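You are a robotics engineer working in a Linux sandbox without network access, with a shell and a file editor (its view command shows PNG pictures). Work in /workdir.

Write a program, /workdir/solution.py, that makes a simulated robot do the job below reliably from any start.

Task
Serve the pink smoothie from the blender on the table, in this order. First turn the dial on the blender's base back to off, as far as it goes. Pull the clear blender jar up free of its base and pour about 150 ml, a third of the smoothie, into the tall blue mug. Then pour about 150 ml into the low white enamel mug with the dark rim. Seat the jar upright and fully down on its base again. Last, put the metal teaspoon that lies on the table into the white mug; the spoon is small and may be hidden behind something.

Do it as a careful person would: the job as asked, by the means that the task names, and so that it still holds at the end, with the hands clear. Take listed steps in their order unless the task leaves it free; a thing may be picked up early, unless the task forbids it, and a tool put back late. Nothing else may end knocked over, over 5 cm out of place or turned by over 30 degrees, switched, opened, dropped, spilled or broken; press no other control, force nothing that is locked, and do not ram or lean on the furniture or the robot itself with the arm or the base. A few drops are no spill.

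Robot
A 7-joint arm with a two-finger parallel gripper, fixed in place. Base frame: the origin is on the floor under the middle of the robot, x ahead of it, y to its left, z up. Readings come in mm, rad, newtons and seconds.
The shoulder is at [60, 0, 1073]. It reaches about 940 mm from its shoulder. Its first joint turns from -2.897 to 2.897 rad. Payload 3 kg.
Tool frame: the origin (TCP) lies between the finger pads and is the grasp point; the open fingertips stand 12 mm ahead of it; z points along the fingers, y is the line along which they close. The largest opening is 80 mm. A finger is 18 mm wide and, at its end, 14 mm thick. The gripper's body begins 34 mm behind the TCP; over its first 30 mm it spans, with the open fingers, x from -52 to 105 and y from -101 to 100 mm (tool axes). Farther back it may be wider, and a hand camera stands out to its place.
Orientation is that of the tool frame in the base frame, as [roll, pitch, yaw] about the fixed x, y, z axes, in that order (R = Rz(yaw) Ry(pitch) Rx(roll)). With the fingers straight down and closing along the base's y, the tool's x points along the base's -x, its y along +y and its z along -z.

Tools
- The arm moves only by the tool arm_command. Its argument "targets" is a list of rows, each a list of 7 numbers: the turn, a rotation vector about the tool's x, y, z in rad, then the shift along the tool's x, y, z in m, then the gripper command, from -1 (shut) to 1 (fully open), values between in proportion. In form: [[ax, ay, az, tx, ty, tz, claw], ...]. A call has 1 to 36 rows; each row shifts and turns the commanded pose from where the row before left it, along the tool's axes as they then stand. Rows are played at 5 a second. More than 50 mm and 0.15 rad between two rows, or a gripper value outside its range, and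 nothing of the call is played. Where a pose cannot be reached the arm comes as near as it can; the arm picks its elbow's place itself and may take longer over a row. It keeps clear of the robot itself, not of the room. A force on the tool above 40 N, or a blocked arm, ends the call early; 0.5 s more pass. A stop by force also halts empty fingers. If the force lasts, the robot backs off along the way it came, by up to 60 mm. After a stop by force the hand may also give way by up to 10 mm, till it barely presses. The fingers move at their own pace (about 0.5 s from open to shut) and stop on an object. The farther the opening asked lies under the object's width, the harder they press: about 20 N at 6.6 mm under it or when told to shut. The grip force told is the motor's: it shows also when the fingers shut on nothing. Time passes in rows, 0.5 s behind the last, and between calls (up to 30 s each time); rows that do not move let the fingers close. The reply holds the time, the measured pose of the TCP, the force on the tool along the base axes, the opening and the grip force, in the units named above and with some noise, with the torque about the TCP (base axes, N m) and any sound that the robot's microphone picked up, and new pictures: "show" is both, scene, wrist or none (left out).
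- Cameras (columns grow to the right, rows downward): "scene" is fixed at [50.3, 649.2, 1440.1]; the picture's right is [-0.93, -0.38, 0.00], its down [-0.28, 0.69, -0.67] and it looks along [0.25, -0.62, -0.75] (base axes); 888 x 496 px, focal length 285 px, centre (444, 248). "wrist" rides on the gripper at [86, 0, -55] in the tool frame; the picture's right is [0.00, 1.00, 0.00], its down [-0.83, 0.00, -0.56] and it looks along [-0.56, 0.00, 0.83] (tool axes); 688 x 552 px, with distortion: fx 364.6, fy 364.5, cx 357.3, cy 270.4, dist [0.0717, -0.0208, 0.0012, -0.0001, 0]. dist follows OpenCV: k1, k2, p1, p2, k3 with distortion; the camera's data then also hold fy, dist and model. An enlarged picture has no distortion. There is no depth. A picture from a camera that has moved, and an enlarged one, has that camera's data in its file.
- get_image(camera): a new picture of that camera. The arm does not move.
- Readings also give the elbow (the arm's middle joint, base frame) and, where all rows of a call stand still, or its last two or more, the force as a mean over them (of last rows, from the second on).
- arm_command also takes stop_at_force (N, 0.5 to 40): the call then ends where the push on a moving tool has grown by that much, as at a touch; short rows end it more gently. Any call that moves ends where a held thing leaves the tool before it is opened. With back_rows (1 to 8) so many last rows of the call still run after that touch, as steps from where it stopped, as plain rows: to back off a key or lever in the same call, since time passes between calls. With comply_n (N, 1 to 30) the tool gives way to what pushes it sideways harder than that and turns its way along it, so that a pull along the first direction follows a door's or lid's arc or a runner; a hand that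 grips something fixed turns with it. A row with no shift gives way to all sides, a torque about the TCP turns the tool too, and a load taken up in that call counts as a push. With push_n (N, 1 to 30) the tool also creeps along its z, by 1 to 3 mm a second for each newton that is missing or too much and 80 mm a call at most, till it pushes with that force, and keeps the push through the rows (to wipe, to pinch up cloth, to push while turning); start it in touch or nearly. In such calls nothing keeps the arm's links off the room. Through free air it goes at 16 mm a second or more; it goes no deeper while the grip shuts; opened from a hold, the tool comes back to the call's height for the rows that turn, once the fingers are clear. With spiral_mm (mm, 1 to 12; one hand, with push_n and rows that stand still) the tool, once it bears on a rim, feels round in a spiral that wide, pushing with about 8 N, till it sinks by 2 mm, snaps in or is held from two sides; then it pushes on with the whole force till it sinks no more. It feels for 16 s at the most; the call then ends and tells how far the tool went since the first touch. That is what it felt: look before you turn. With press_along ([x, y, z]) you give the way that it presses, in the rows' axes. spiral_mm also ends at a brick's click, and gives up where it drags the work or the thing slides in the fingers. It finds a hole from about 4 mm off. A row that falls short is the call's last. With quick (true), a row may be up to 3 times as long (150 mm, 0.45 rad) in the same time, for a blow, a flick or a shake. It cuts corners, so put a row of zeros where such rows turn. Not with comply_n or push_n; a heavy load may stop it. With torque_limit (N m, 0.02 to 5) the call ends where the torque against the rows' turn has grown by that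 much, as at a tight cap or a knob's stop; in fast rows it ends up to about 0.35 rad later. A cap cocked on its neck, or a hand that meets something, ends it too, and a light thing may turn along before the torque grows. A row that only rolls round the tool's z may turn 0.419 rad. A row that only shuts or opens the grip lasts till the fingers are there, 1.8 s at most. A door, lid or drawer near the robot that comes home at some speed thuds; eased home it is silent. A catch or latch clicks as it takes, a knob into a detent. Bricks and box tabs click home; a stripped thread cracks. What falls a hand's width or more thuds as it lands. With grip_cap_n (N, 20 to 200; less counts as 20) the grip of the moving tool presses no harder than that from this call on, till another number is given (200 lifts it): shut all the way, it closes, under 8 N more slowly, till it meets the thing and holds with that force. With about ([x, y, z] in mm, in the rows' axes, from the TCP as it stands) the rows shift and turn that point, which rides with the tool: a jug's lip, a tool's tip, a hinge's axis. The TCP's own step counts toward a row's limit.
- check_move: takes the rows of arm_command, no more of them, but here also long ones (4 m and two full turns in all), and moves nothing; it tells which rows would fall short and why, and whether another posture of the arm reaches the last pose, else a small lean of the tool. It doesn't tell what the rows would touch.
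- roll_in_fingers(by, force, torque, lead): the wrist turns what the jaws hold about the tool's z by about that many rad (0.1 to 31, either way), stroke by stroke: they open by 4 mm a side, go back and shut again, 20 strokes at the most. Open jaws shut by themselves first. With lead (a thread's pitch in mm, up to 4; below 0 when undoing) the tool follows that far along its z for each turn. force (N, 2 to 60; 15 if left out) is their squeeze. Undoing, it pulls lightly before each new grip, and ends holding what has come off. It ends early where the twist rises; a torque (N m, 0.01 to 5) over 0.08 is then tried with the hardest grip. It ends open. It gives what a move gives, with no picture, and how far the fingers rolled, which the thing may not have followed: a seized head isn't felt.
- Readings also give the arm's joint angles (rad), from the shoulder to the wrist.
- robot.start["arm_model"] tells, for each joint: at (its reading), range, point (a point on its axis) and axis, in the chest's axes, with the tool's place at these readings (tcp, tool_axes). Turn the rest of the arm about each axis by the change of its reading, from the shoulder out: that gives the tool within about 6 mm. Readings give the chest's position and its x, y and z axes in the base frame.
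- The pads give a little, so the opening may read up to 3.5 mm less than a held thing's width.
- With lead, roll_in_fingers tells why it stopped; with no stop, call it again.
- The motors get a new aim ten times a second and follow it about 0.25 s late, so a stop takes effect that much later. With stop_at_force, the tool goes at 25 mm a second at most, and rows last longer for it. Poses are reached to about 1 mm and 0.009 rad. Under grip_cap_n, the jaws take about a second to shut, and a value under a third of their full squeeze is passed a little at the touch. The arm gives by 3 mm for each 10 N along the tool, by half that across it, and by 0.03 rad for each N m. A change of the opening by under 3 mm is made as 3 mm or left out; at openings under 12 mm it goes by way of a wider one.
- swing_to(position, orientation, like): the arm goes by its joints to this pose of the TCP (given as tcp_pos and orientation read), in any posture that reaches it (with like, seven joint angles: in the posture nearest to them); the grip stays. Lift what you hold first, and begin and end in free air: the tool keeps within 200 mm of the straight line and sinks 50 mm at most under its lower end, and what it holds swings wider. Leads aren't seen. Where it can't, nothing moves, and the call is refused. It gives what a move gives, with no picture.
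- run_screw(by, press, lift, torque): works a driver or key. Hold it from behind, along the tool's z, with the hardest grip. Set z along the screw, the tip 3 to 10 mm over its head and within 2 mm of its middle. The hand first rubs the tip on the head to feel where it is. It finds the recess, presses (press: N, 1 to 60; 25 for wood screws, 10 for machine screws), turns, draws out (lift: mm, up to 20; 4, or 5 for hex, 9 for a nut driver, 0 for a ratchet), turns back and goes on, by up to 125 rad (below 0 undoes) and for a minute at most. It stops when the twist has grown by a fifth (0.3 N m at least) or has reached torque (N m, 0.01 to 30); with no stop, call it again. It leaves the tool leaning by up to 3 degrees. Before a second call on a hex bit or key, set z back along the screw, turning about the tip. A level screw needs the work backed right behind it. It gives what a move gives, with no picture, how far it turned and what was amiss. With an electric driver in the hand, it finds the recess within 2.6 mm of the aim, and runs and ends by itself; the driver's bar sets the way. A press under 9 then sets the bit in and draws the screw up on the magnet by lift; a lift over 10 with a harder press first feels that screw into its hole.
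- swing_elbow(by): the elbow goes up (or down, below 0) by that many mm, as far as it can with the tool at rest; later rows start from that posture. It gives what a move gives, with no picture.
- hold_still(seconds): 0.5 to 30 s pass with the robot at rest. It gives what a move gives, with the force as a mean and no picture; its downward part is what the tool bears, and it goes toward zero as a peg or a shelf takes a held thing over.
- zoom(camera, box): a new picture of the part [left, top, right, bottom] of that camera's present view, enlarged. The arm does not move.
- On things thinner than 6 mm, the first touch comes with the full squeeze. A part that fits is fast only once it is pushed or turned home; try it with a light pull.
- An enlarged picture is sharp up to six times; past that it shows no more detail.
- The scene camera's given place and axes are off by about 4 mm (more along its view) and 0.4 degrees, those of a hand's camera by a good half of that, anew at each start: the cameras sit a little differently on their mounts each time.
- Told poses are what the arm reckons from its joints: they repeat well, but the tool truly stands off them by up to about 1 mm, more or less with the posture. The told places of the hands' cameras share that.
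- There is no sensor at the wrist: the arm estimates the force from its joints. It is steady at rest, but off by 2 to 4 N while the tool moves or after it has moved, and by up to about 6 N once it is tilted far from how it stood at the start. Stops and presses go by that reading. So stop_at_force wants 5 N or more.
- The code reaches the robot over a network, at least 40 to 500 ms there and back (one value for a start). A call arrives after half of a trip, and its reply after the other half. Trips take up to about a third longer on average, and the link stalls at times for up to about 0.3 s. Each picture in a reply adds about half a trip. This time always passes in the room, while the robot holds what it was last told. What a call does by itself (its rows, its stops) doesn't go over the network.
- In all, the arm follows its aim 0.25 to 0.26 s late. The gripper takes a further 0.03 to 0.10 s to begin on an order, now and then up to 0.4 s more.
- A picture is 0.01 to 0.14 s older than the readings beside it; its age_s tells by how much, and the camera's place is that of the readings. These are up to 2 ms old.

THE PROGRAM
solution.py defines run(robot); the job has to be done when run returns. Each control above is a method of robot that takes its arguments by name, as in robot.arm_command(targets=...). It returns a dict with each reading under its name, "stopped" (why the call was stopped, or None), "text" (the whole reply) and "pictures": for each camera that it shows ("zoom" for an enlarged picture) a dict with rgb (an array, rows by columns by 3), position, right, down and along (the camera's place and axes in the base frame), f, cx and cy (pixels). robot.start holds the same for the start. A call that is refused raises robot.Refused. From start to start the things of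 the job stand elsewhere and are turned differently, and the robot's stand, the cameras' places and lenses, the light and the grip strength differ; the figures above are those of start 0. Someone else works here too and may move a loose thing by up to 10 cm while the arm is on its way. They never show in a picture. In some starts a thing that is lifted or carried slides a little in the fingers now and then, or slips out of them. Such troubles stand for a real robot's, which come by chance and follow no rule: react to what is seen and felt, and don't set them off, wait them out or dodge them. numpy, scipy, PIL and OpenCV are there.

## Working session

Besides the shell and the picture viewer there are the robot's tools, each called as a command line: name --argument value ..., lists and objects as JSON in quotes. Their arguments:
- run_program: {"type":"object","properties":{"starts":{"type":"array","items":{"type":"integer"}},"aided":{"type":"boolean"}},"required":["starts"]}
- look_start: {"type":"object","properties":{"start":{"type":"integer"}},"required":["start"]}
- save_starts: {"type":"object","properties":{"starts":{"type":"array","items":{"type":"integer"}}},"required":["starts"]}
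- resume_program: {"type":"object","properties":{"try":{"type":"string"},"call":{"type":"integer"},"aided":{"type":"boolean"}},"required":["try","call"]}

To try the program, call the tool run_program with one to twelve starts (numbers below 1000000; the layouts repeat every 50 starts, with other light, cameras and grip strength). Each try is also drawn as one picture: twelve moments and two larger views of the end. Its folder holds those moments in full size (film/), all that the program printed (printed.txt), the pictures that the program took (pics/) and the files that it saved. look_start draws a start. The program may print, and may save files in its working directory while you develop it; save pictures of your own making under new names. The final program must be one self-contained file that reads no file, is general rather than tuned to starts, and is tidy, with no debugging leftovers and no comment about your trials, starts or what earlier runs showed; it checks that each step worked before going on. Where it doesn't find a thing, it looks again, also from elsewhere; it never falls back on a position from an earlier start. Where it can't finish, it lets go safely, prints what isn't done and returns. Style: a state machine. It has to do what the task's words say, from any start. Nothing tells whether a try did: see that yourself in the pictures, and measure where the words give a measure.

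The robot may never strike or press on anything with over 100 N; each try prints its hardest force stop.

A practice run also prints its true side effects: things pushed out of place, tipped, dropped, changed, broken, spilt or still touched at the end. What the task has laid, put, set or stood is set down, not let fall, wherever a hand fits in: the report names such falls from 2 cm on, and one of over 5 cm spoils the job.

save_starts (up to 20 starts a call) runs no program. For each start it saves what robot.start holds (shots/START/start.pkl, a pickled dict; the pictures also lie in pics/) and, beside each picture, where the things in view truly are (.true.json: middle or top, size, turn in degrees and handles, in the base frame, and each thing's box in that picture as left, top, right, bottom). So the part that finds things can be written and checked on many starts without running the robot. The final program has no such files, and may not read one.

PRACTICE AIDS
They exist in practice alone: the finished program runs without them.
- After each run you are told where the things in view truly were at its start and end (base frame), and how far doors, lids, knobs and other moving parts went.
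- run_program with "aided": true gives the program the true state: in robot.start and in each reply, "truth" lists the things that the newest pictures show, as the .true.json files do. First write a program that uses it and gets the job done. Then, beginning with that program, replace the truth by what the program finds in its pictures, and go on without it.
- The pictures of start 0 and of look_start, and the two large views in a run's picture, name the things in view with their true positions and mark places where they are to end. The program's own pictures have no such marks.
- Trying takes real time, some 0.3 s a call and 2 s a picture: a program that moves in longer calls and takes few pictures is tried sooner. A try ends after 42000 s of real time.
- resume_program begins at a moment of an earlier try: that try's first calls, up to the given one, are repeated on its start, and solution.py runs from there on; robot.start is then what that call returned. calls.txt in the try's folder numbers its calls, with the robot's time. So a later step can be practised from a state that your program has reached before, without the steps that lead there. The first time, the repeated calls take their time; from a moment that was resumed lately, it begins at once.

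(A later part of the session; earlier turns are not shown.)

View /workdir/tmp/a.jpg

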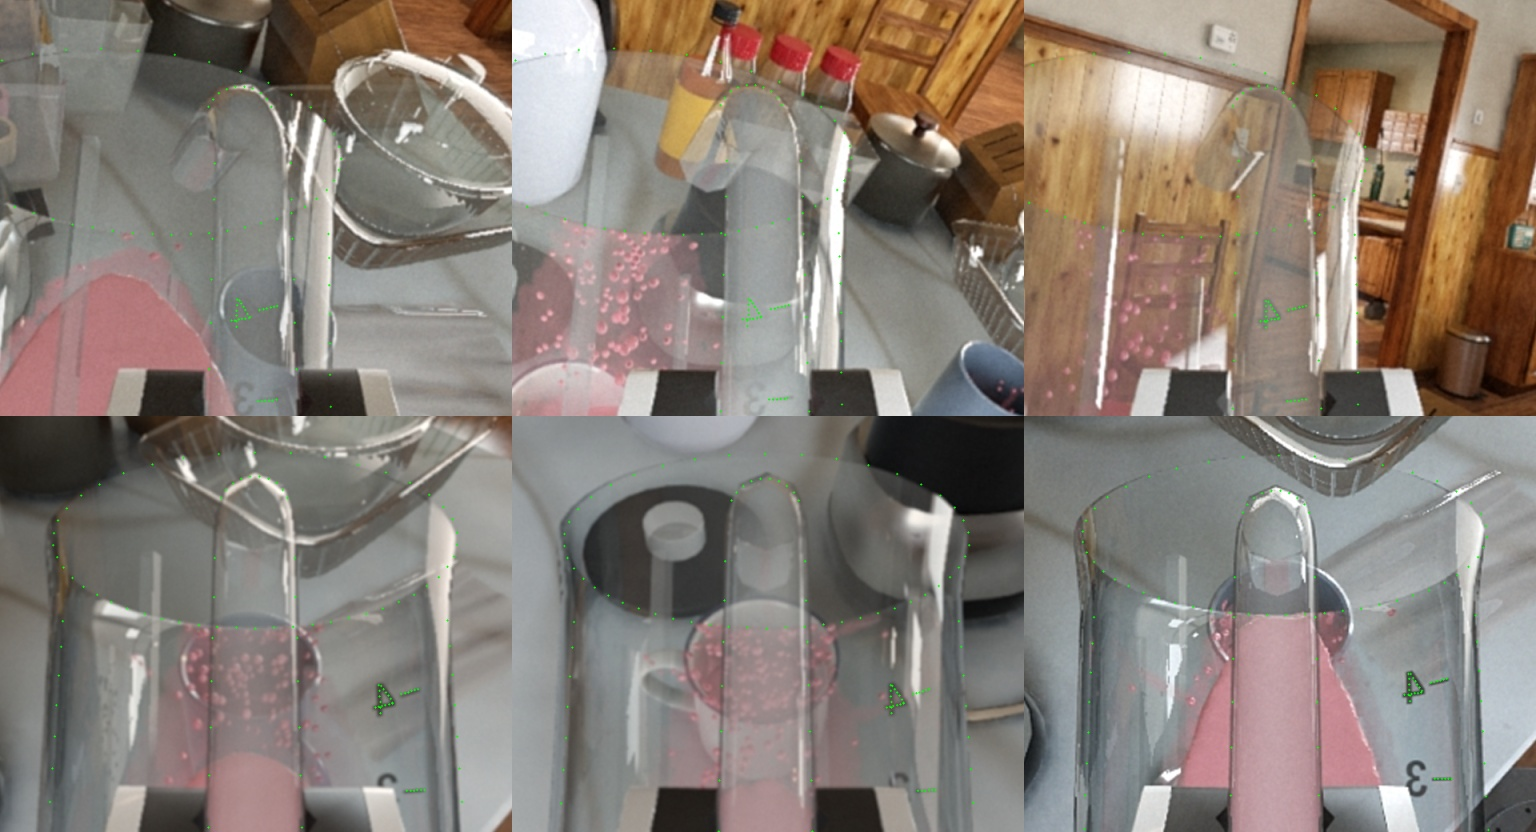

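```bash
cd /workdir; ls -la; ls src dev keep; wc -l src/*.py
```

```text
total 76
drwxr-xr-x 10 agent agent  4096 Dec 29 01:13 .
drwxr-xr-x 22 root  root   4096 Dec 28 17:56 ..
drwxr-xr-x  2 agent agent  4096 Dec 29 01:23 dev
drwxr-xr-x 10 agent agent  4096 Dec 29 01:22 keep
drwxr-xr-x  2 agent agent  4096 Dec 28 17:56 pics
drwxr-xr-x 46 agent agent  4096 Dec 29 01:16 runs
drwxr-xr-x 38 agent agent  4096 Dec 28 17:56 shots
-rw-r--r--  1 agent agent 20712 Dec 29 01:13 solution.py
drwxr-xr-x  2 agent agent  4096 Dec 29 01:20 src
drwxr-xr-x  3 agent agent  4096 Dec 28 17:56 start0
-rw-r--r--  1 agent agent    18 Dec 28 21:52 t0.txt
drwxr-xr-x  2 agent agent  4096 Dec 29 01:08 tmp
dev:
data.py
e1.py
e10.py
e11.py
e12.py
e2.py
e3.py
e4.py
e5.py
e6.py
e7.py
e8.py
e9.py
jar0.py
jar1.py
kin.py
lib0.py
m1.py
m2.py
m3.py
mk.sh
plan0.py
rec.py
s1.py
sheet.py
skin.py
timed.py
v1.py
v2.py
v3.py
v4.py
v5.py
vis.py

keep:
010
011
013_0
013_100
013_50
014_0
014_100
014_50
016_0.pkl
016_100.pkl
016_150.pkl
016_200.pkl
016_250.pkl
016_300.pkl
016_350.pkl
016_50.pkl
017_1.pkl
017_11.pkl
017_12.pkl
017_13.pkl
017_19.pkl
017_2.pkl
017_22.pkl
017_29.pkl
017_3.pkl
017_4.pkl
017_5.pkl
017_7.pkl
mount.pk

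src:
p00_base.py
p10_picture.py
p20_kin.py
p30_arm.py
p35_jar.py
p40_find.py
   82 src/p00_base.py
   83 src/p10_picture.py
   82 src/p20_kin.py
  191 src/p30_arm.py
  116 src/p35_jar.py
  161 src/p40_find.py
  715 total
```

```bash
cd /workdir; cat src/p00_base.py src/p10_picture.py src/p20_kin.py
```

```text
"""Serve the smoothie: dial off, pour into both mugs, seat the jar, put the spoon into the white mug.

Lengths are in mm and angles in degrees (joints in rad). Places are in the robot's base frame.
A pose is a pair (position, rotation matrix).
"""
import warnings
from dataclasses import dataclass
from itertools import product

import cv2
import numpy as np
from scipy.optimize import brentq, minimize
from scipy.spatial.transform import Rotation as Rot

X, Y, UP = np.eye(3)
TABLE = 760.0


class Trouble(Exception):
    """A step did not work out."""


# ---------------------------------------------------------------- geometry

def unit(v):
    v = np.asarray(v, float)
    return v / np.linalg.norm(v, axis=-1, keepdims=True)


def heading(angle):
    angle = np.radians(angle)
    return np.stack([np.cos(angle), np.sin(angle), 0 * angle], -1)


def bearing(v):
    return np.degrees(np.arctan2(v[..., 1], v[..., 0]))


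def wrap(angle):
    return (angle + 180) % 360 - 180


def apart(a, b):
    """The distance between two places, seen from above."""
    return np.linalg.norm(np.asarray(a)[..., :2] - np.asarray(b)[..., :2], axis=-1)


def turn(axis, angle):
    return Rot.from_rotvec(np.multiply.outer(np.radians(angle), unit(axis))).as_matrix()


def frame(z, x):
    z = unit(z)
    x = unit(x - z * (x @ z))
    return np.column_stack([x, np.cross(z, x), z])


def circle(count):
    return heading(np.arange(count) * 360 / count)


def between(a, b, step=30.0, swing=6.0):
    """Evenly spaced poses that lead from pose a to pose b."""
    spin = Rot.from_matrix(a[1].T @ b[1]).as_rotvec()
    count = int(max(np.linalg.norm(b[0] - a[0]) / step, np.degrees(np.linalg.norm(spin)) / swing)) + 1
    return [(a[0] + (b[0] - a[0]) * s, a[1] @ Rot.from_rotvec(spin * s).as_matrix())
            for s in np.arange(1, count + 1) / count]


def ramp(value, low, high):
    return np.clip((value - low) / (high - low), 0, 1)


def refine(score, start, steps, rounds=300):
    """The nearest peak of a score, and its height."""
    start = np.asarray(start, float)
    simplex = start + np.vstack([np.zeros(len(start)), np.diag(steps)])
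    best = minimize(lambda v: -score(v), start, method='Nelder-Mead',
                    options={'initial_simplex': simplex, 'xatol': 0.03, 'fatol': 1e-4, 'maxfev': rounds})
    return best.x, -best.fun


# ---------------------------------------------------------------- pictures

CAMERA_AT = np.array([85.6, 0.0, -54.6])
CAMERA_AXES = turn(Y, -34.23) @ turn(UP, 90)
FINGER_SLOPE = 0.2  # the fingers may hide whatever lies farther below the hand camera's axis


class Picture:
    """A picture with its camera, read at places in the room."""

    def __init__(self, data, on_hand=True, mount_error=(0, 0, 0)):
        self.rgb = np.asarray(data['rgb'], np.float32)
        self.axes = np.column_stack([data['right'], data['down'], data['along']])
        facing = self.axes @ CAMERA_AXES.T
        self.tool = data['position'] - facing @ CAMERA_AT, facing
        self.eye = data['position'] + facing @ mount_error
        self.focal = np.array([data['f'], data.get('fy') or data['f']], float)
        self.centre = np.array([data['cx'], data['cy']], float)
        self.lens = data.get('dist')
        self.size = np.array(self.rgb.shape[1::-1])
        self.on_hand = on_hand

    def pixels(self, points):
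        ray = (points - self.eye) @ self.axes
        slope = ray[..., :2] / np.maximum(ray[..., 2:], 1e-3)
        if self.lens is not None:
            k1, k2, p1, p2 = self.lens[:4]
            x, y = slope[..., 0], slope[..., 1]
            r2 = np.minimum(x * x + y * y, 2.2)
            gain = 1 + k1 * r2 + k2 * r2 * r2
            slope = np.stack([x * gain + 2 * p1 * x * y + p2 * (r2 + 2 * x * x),
                              y * gain + p1 * (r2 + 2 * y * y) + 2 * p2 * x * y], -1)
        return self.centre + self.focal * slope

    def shows(self, points, past_fingers=True):
        pixels = self.pixels(points)
        inside = ((pixels > 2) & (pixels < self.size - 2)).all(-1)
        if self.on_hand and past_fingers:
            inside &= pixels[..., 1] < self.centre[1] + self.focal[1] * FINGER_SLOPE
        return inside

    def scale(self, point):
        """Pixels per mm at a place."""
        return self.focal[0] / max((point - self.eye) @ self.axes[:, 2], 1.0)

    def blurred(self, sigma):
        return cv2.GaussianBlur(self.rgb, (0, 0), max(sigma, 0.5))

    def sample(self, points, image=None):
        return read(self.rgb if image is None else image, self.pixels(points))


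def read(image, pixels):
    """An image's values at any array of pixel places."""
    flat = np.clip(pixels.reshape(-1, 2) - 0.5, -1e4, 1e4).astype(np.float32)
    padded = np.pad(flat, ((0, -len(flat) % 1024), (0, 0))).reshape(-1, 1024, 2)
    values = cv2.remap(image, padded, None, cv2.INTER_LINEAR, borderMode=cv2.BORDER_REPLICATE)
    return values.reshape(-1, *image.shape[2:])[:len(flat)].reshape(*pixels.shape[:-1], *image.shape[2:])


def grid(centre, reach, step):
    """A level square of places round a centre; its rows run along y and its columns along x."""
    span = np.arange(-int(reach / step), int(reach / step) + 1) * step
    x, y = np.meshgrid(span, span)
    return centre + np.stack([x, y, 0 * x], -1)


def mount_error(picture, opening):
    """How far the hand camera sits off its told place, from the seams between the white fingers and their dark pads."""
    at, facing = picture.tool
    seam = np.vstack([np.linspace((9, 9.1, 9), (9, 9.1, -5), 14), np.linspace((8, 7.6, -6), (-7, 7.6, -6), 7)])
    seam = seam + Y * opening / 2
    light = picture.blurred(1).mean(-1)

    def score(error, gap=0.3):
        white, dark = (np.vstack([seam + Y * s, (seam + Y * s) * [1, -1, 1]]) for s in (gap, -gap))
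        white, dark = (picture.sample(at + (side - error[..., None, :]) @ facing.T, light) for side in (white, dark))
        return (np.tanh((white - dark) / 80) * ramp(white, 60, 200)).mean(-1)

    errors = np.array(list(product(np.arange(-10, 10.1, 0.8), repeat=3)))
    return refine(score, errors[score(errors, 0.6).argmax()], [0.4] * 3)[0]


# ---------------------------------------------------------------- the arm and the room it moves in

HAND_SKIN = np.array(
    [(0, y, -57, 23) for y in range(-84, 85, 21)] + [(0, y, -84, 28) for y in range(-78, 79, 26)]
    + [(0, 0, -140, 52), (0, -70, -122, 32), (0, 70, -122, 32), (-40, 0, -65, 25), (95, 0, -67, 22),
       (60, 0, -85, 12)], float)


class Kinematics:
    """The arm's joints and a skin of spheres, for many postures at once."""

    def __init__(self, start):
        model = start['arm_model']
        chest, axes = np.array(start['chest position']), np.array(start['chest axes'])
        self.home = np.array(model['at'])
        self.low, self.high = np.array(model['range']).T
        self.points = chest + np.array(model['point']) @ axes
        self.axes = np.array([unit(a) for a in np.array(model['axis']) @ axes])
        self.tcp = np.array(start['tcp_pos'])
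        self.tool = Rot.from_euler('xyz', start['orientation']).as_matrix()
        self.cross = np.cross(np.eye(3)[None], self.axes[:, None, :])
        self.shoulder = self.points[1]
        elbow, wrist = self.points[3], self.points[5]
        upper, hinge, fore, side = self.axes[2:6]
        skin = [(2, self.shoulder + upper * s, 62) for s in (130, 200, 270)]
        skin += [(3, elbow + hinge * s, 60) for s in (-55, 0, 55)]
        skin += [(4, wrist - fore * back + side * out, r) for back, out, r in (
            (300, 0, 62), (230, 0, 60), (180, 45, 52), (130, 80, 42), (80, 90, 44), (0, 78, 56), (0, 35, 56))]
        skin += [(5, wrist - side * 5, 54)]
        skin += [(5, self.tcp - self.tool[:, 2] * s, 54) for s in (190, 250)]
        skin += [(6, self.tcp + self.tool @ ball[:3], ball[3]) for ball in HAND_SKIN]
        self.link = np.array([s[0] for s in skin])
        self.skin = np.array([s[1] for s in skin])
        self.radii = np.array([s[2] for s in skin], float)

    def links(self, q):
        turn, shift = np.tile(np.eye(3), (len(q), 1, 1)), np.zeros((len(q), 3))
        turns, shifts = [], []
        for k, point, angle in zip(self.cross, self.points, (q - self.home).T):
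            angle = angle[:, None, None]
            after = turn @ (np.eye(3) + np.sin(angle) * k + (1 - np.cos(angle)) * (k @ k))
            turn, shift = after, shift + (turn - after) @ point
            turns.append(turn)
            shifts.append(shift)
        return np.stack(turns, 1), np.stack(shifts, 1)

    def tool_pose(self, q):
        turns, shifts = self.links(q)
        return turns[:, 6] @ self.tcp + shifts[:, 6], turns[:, 6] @ self.tool

    def spheres(self, q):
        turns, shifts = self.links(q)
        return np.einsum('nsij,sj->nsi', turns[:, self.link], self.skin) + shifts[:, self.link]

    def solve(self, q, p, R, steps=40):
        """Postures near q that put the tool at (p, R), and which of them got there."""
        for _ in range(steps):
            turns, shifts = self.links(q)
            tcp = turns[:, 6] @ self.tcp + shifts[:, 6]
            twist = Rot.from_matrix(R @ (turns[:, 6] @ self.tool).transpose(0, 2, 1)).as_rotvec()
            error = np.hstack([(p - tcp) / 300, twist])
            miss = np.linalg.norm(error, axis=1)
            if miss.max() < 1e-3:
                break
            axes = np.einsum('nkij,kj->nki', turns, self.axes)
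            points = np.einsum('nkij,kj->nki', turns, self.points) + shifts
            jac = np.concatenate([np.cross(axes, tcp[:, None] - points) / 300, axes], 2)
            for _ in range(2):
                gram = jac.transpose(0, 2, 1) @ jac + 2e-3 * np.eye(6)
                step = (jac @ np.linalg.solve(gram, error[..., None]))[..., 0]
                stuck = ((q <= self.low) & (step < 0)) | ((q >= self.high) & (step > 0))
                jac = jac * ~stuck[..., None]
            step *= np.minimum(1, 0.4 / np.maximum(np.abs(step).max(1, keepdims=True), 1e-9))
            q = np.clip(q + step, self.low, self.high)
        return q, miss < 4e-3

    def slack(self, q):
        """How far the postures are from the joints' stops and from a stretched elbow, in rad."""
        return np.minimum(np.minimum(q - self.low, self.high - q).min(-1), q[..., 3] - 0.55)

    def seeds(self, count, rng):
        return rng.uniform(self.low, self.high, (count, 7)) * [0.6, 0.8, 0.7, 1, 0.9, 1, 1]
```

```bash
cd /workdir; cat src/p30_arm.py src/p35_jar.py
```

```text
class Room:
    """What the arm keeps clear of: known things as upright cylinders, unknown ones as a bank round the job."""

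    MAST = np.array([(-165, 165, 45, 0, 1500), (-125, 157, 85, 1480, 1650), (60, 0, 85, 0, 1120)], float)
    WAYS = circle(48)[:, :2]

    def __init__(self):
        self.things = {}
        self.ground = {'robot': (0, 0, 330)}

    def put(self, name, *cylinders):
        """Each cylinder is (place, radius, height over the table of its foot, and of its top)."""
        self.things[name] = [(*at[:2], radius, TABLE + foot, TABLE + top) for at, radius, foot, top in cylinders]

    def clear_ground(self, name, at, radius):
        self.ground[name] = (*at[:2], radius)

    def beyond(self, points):
        """How far places lie outside the ground that the things of the job and the robot span."""
        discs = np.array(list(self.ground.values()), float)
        edge = (discs[:, :2] @ self.WAYS.T + discs[:, 2:]).max(0)
        return (points[..., :2] @ self.WAYS.T - edge).max(-1)

    def to_things(self, points, ignore=()):
        cylinders = [c for name, parts in self.things.items() if name not in ignore for c in parts]
        return to_cylinders(points, np.array(cylinders)) if cylinders else np.full(points.shape[:-1], np.inf)

    def gaps(self, points, ignore=()):
        height, out = points[..., 2] - TABLE, self.beyond(points)
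        bank = np.maximum(np.maximum(-out, (height - 110 - out) / 1.4), height - (300 if self.things else 365))
        return np.minimum(np.minimum(height - 28, bank), self.to_things(points, ignore))

    def in_sight(self, eye, target, ignore=()):
        line = target + np.linspace(0.02, 1, 60)[:, None] * (eye - target)
        return self.to_things(line, ignore).min() > 0


def to_cylinders(points, cylinders):
    side = apart(points[..., None, :], cylinders) - cylinders[:, 2]
    over = np.maximum(points[..., None, 2] - cylinders[:, 4], cylinders[:, 3] - points[..., None, 2])
    return (np.hypot(np.maximum(side, 0), np.maximum(over, 0)) + np.minimum(np.maximum(side, over), 0)).min(-1)


class Arm:
    """Moves, grips and looks."""

    def __init__(self, robot, room):
        self.robot, self.room = robot, room
        self.state = robot.start
        self.kin = Kinematics(robot.start)
        self.rng = np.random.default_rng(1)
        self.opening = float(np.clip(self.width, 0, 80))

    @property
    def pose(self):
        return np.array(self.state['tcp_pos'], float), Rot.from_euler('xyz', self.state['orientation']).as_matrix()

    @property
    def joints(self):
        return np.array(self.state['joint angles'], float)

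    @property
    def width(self):
        return self.state['grip_width']

    def call(self, tool, **arguments):
        reply = getattr(self.robot, tool)(**arguments)
        if 'tcp_pos' in reply:
            self.state = reply
        return reply

    def play(self, rows, **options):
        """Plays rows of (turn, shift in mm); tells why they were stopped, if they were."""
        rows = [[*map(float, spin), *map(float, shift / 1000), self.opening / 40 - 1] for spin, shift in rows]
        for first in range(0, len(rows), 36):
            stopped = self.call('arm_command', targets=rows[first:first + 36], **options)['stopped']
            if stopped:
                return stopped
        return None

    def follow(self, poses, speed=150.0, spin=35.0, rest=0, **options):
        """Takes the tool through poses at no more than speed (mm/s) and spin (degrees/s)."""
        at, rows = self.pose, []
        for goal in poses:
            for pose in between(at, goal, speed / 5, spin / 5):
                rows.append((Rot.from_matrix(at[1].T @ pose[1]).as_rotvec(), (pose[0] - at[0]) @ at[1]))
                at = pose
        return self.play(rows + [np.zeros((2, 3))] * rest, **options)

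    def shift(self, by, **options):
        at, facing = self.pose
        return self.follow([(at + by, facing)], **options)

    def grip(self, opening, rows=2, **options):
        self.opening = float(opening)
        self.play([np.zeros((2, 3))] * rows, **options)
        return self.width

    def clearance(self, postures, ignore=()):
        balls = self.kin.spheres(postures)
        own = to_cylinders(balls[:, 6:], Room.MAST) - self.kin.radii[6:]
        mast = to_cylinders(balls[:, :6], Room.MAST[:2]) - self.kin.radii[:6]
        return np.minimum((self.room.gaps(balls, ignore) - self.kin.radii).min(1),
                          np.minimum(own.min(1), mast.min(1)) - 10)

    def postures(self, poses, tries=8):
        """Postures that reach the poses, and the number of the pose that each one reaches."""
        which = np.repeat(np.arange(len(poses)), tries)
        seeds = self.kin.seeds(len(which), self.rng)
        seeds[::tries] = self.joints
        found, reached = self.kin.solve(seeds, *(np.array(part)[which] for part in zip(*poses)))
        good = reached & (self.kin.slack(found) > 0.12)
        return found[good], which[good]

    def way_is_free(self, a, b, need):
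        line = np.linspace(a, b, int(np.abs(a - b).max() / 0.05) + 2)
        return self.clearance(line).min() >= need and self.kin.tool_pose(line)[1][:, 2, 2].max() < 0.45

    def ways(self, goal):
        """Free ways through the joints' space to a posture, the shorter ones first."""
        here = self.joints
        need = min(35, self.clearance(np.array([here, goal])).min() - 3)
        if self.way_is_free(here, goal, need):
            yield [goal]
        scatter = self.rng.normal(size=(600, 7)) * np.linspace(0.1, 1.0, 600)[:, None]
        vias = np.clip((here + goal) / 2 + scatter, self.kin.low + 0.2, self.kin.high - 0.2)
        for via in vias[(self.clearance(vias) > 50) & (self.kin.slack(vias) > 0.1)][:120]:
            if self.way_is_free(here, via, need) and self.way_is_free(via, goal, need):
                yield [via, goal]

    def swing(self, posture):
        at, facing = self.kin.tool_pose(posture[None])
        with warnings.catch_warnings():
            warnings.simplefilter('ignore')
            angles = Rot.from_matrix(facing[0]).as_euler('xyz')
        try:
            reply = self.call('swing_to', position=at[0].tolist(), orientation=angles.tolist(), like=posture.tolist())
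        except self.robot.Refused:
            return False
        if reply['stopped']:
            raise Trouble('the arm met something on its way')
        return True

    def travel(self, goal):
        """Goes to a posture by the joints; tells whether there was a way."""
        for attempt in range(4):
            way = next(self.ways(goal), None)
            if way is None:
                return False
            stops = []
            for a, b in zip([self.joints] + way, way):
                stops += list(np.linspace(a, b, int(np.abs(a - b).max() * (attempt + 1) / 1.5) + 2)[1:])
            if all(self.swing(stop) for stop in stops):
                return True
        return False

    def go_to_any(self, poses, costs=0.0, need=25):
        """Goes to the handiest of some poses, and tells which."""
        found, which = self.postures(poses)
        gap = self.clearance(found) if len(found) else np.zeros(0)
        cost = (np.broadcast_to(costs, len(poses))[which] + np.linalg.norm(found - self.joints, axis=1)
                - np.minimum(gap, 80) / 40 - 3 * np.minimum(self.kin.slack(found), 0.5))
        for k in [k for k in np.argsort(cost) if gap[k] > need][:6]:
            if self.travel(found[k]):
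                return which[k]
        return None

    def aim(self, target, eyes, costs=0.0):
        """Points the hand camera at a target from one of some places; tells whether it could."""
        rolls = circle(8)
        poses = []
        for eye, top in product(eyes, rolls):
            facing = frame(target - eye, top + UP * 0.01) @ turn(Y, 21)
            poses.append((eye - facing @ CAMERA_AT, facing))
        costs = np.repeat(np.broadcast_to(costs, len(eyes)), len(rolls))
        return bool(poses) and self.go_to_any(poses, costs) is not None

    def picture(self, camera='wrist'):
        return Picture(self.call('get_image', camera=camera)['pictures'][camera], camera == 'wrist')

    def close_up(self, whole, target, reach):
        """An enlarged picture of what lies within reach of a target in the present view."""
        half = np.minimum(max(reach * whole.scale(target), 46) * whole.size / whole.size[1], whole.size / 2)
        middle = np.clip(whole.pixels(target), half, whole.size - half)
        box = [int(v) for v in (*(middle - half), *(middle + half))]
        reply = self.call('zoom', camera='wrist' if whole.on_hand else 'scene', box=box)
        return Picture(reply['pictures']['zoom'], whole.on_hand)


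# ---------------------------------------------------------------- the jar
# Its frame: the origin under the middle of its foot, z up along its axis, x away from its handle.

SEAT = 135.0  # of the jar's foot over the table
JAR_HEIGHT = 223.0
BAR = -103.7  # x of the handle's upright bar
LIP = np.array([73.0, 0.0, JAR_HEIGHT])
MODEL = dict(rim_r=73.0, rim_z=223.0, wall=0.0, bar=7.6, cap_x=-96.5, cap_z=191.5, mark_a=0.0, mark_r=0.0, mark_z=0.0)


def wall(height):
    return np.interp(height, (0, 55, 105, 165, 195, 223), (49.5, 60, 63, 66, 67, 74))


def bore(height):
    return wall(height) - 3


def jar_axes(way, tilt):
    return turn(UP, way) @ turn(Y, tilt)


def jar_marks():
    """Points on the strokes of the jar's scale."""
    strokes = [((-72, z), (-63, z)) for z in (68, 105.5, 143, 180.5)]
    strokes += [((-52.3, 174.5), (-52.3, 186.5)), ((-53.3, 186), (-58.3, 178)), ((-58, 177.5), (-50, 177.5))]
    way, z = np.vstack([np.linspace(a, b, 6) for a, b in strokes]).T
    return heading(way + MODEL['mark_a']) * (wall(z)[:, None] + MODEL['mark_r']) + UP * (z[:, None] + MODEL['mark_z'])


def jar_outline(eye):
    """Points on the jar's outline as seen from places in its frame, and the outline's direction at each."""
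    count = len(eye)
    ring = circle(48)
    rim = np.broadcast_to([ring * MODEL['rim_r'] + UP * MODEL['rim_z'], np.cross(UP, ring)], (count, 2, 48, 3))
    parts = [(rim[:, 0], rim[:, 1])]
    z = np.linspace(70, 195, 14)
    slope = (wall(z + 8) - wall(z - 8)) / 16
    graze = np.degrees(np.arccos(np.clip((wall(z) + slope * (eye[:, 2:] - z)) / apart(eye, UP)[:, None], -1, 1)))
    across = unit(np.cross(UP, eye - X * BAR))[:, None]
    for side in (1, -1):
        out = heading(bearing(eye)[:, None] + side * graze)
        parts.append((out * (wall(z)[:, None] + MODEL['wall']) + UP * z[:, None], out * slope[:, None] + UP))
        bar = X * BAR + UP * np.linspace(90, 178, 12)[:, None] + across * side * MODEL['bar']
        parts.append((bar, np.broadcast_to(UP, bar.shape)))
    bend = np.array([MODEL['cap_x'], 0, MODEL['cap_z']])
    above = unit(np.cross(eye - bend, across[:, 0]))[:, None]
    cos, sin, _ = heading(np.linspace(25, 155, 10)).T[..., None]
    parts.append((bend + (across * cos + above * sin) * MODEL['bar'], above * cos - across * sin))
    return (np.concatenate(part, 1) for part in zip(*parts))


class JarSight:
    """Tells how well poses of the clear jar agree with the edges and dark strokes in a picture."""

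    def __init__(self, picture, near):
        self.picture = picture
        self.grain = grain = max(0.7, 0.35 * picture.scale(near))
        colour = np.log(picture.blurred(grain) + 25)
        dx, dy = (cv2.Sobel(colour, -1, *order) * grain / 8 for order in ((1, 0), (0, 1)))
        xx, yy, xy = (cv2.GaussianBlur(m.sum(-1), (0, 0), grain) for m in (dx * dx, dy * dy, dx * dy))
        norm = (xx + yy + cv2.GaussianBlur(xx + yy, (0, 0), 3 * grain)) / 2 + 1e-4
        light = colour.mean(-1)
        disc = cv2.getStructuringElement(cv2.MORPH_ELLIPSE, (int(4 * grain) * 2 + 1,) * 2)
        dark = ramp(cv2.morphologyEx(light, cv2.MORPH_BLACKHAT, disc), 0.03, 0.3)
        self.field = np.dstack([(yy - xx) / norm, -2 * xy / norm, dark - cv2.blur(dark, (25, 25))]).astype(np.float32)

    def softened(self, blur):
        return cv2.GaussianBlur(self.field, (0, 0), blur * self.grain) if blur else self.field

    def agreement(self, feet, axes, field):
        picture = self.picture
        points, along = (p @ axes.transpose(0, 2, 1) for p in
                         jar_outline(np.einsum('ni,nij->nj', picture.eye - feet, axes)))
        points, marks = feet[:, None] + points, feet[:, None] + jar_marks() @ axes.transpose(0, 2, 1)
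        pixels = picture.pixels(points)
        dx, dy = np.moveaxis(unit(picture.pixels(points + along) - pixels + 1e-9), -1, 0)
        values = read(field, pixels)
        edges = (values[..., 0] * (dx * dx - dy * dy) + values[..., 1] * 2 * dx * dy) * picture.shows(points)
        strokes = picture.sample(marks, field)[..., 2] * picture.shows(marks)
        return (edges.sum(1) + 1.5 * strokes.sum(1)) / 100

    def search(self, poses_of, guess, spread, rng):
        """The values near a guess whose pose agrees best, and how well it does."""
        def rate(values, field):
            return self.agreement(*poses_of(values), field) - 0.004 * (((values - guess) / spread) ** 2).sum(1)

        values = guess + rng.normal(size=(4000, len(guess))) * spread * rng.uniform(0.1, 1.3, (4000, 1))
        for blur, scatter in ((4, 0.2), (2.5, 0.12), (1.5, 0.07), (0, 0.03), (0, 0.01)):
            best = values[np.argsort(-rate(values, self.softened(blur)))[:40]]
            mixes = best[rng.integers(40, size=(3, 800))]
            values = np.vstack([best, mixes[0] + 0.3 * (mixes[1] - mixes[2]) * (rng.random((800, 1)) < 0.6)
                                + rng.normal(size=mixes[0].shape) * spread * scatter])
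        scores = rate(values, self.field)
        return values[scores.argmax()], scores.max()


def propped_lean(height, depth):
    """The lean at which the handle's lower corner rests on the hand's body, for a pinch at this height and depth."""
    return 53.5 - 1.25 * (height - 125.3) + 0.011 * (height - 125.3) ** 2 + 0.85 * (depth + 0.7)


def jar_in_hand(values):
    """The jar's poses in the tool's frame.

    The values: the pinch's height on the jar, the bar's way out of the pads' middle, the tool's lean past the propped
    one, the jar's twist about the bar, its pry between the pads and its shift across them.
    """
    height, depth, lean, twist, pry, shift = np.moveaxis(np.asarray(values, float), -1, 0)
    lean = lean + propped_lean(height, depth)
    bar_axes = turn(UP, pry) @ turn(Y, -lean) @ frame(X, UP)
    axes = bar_axes @ turn(UP, twist)
    pinch = UP * 3 + bar_axes[..., 0] * depth[..., None] + Y * shift[..., None]
    return pinch - axes[..., 0] * BAR - axes[..., 2] * height[..., None], axes
```

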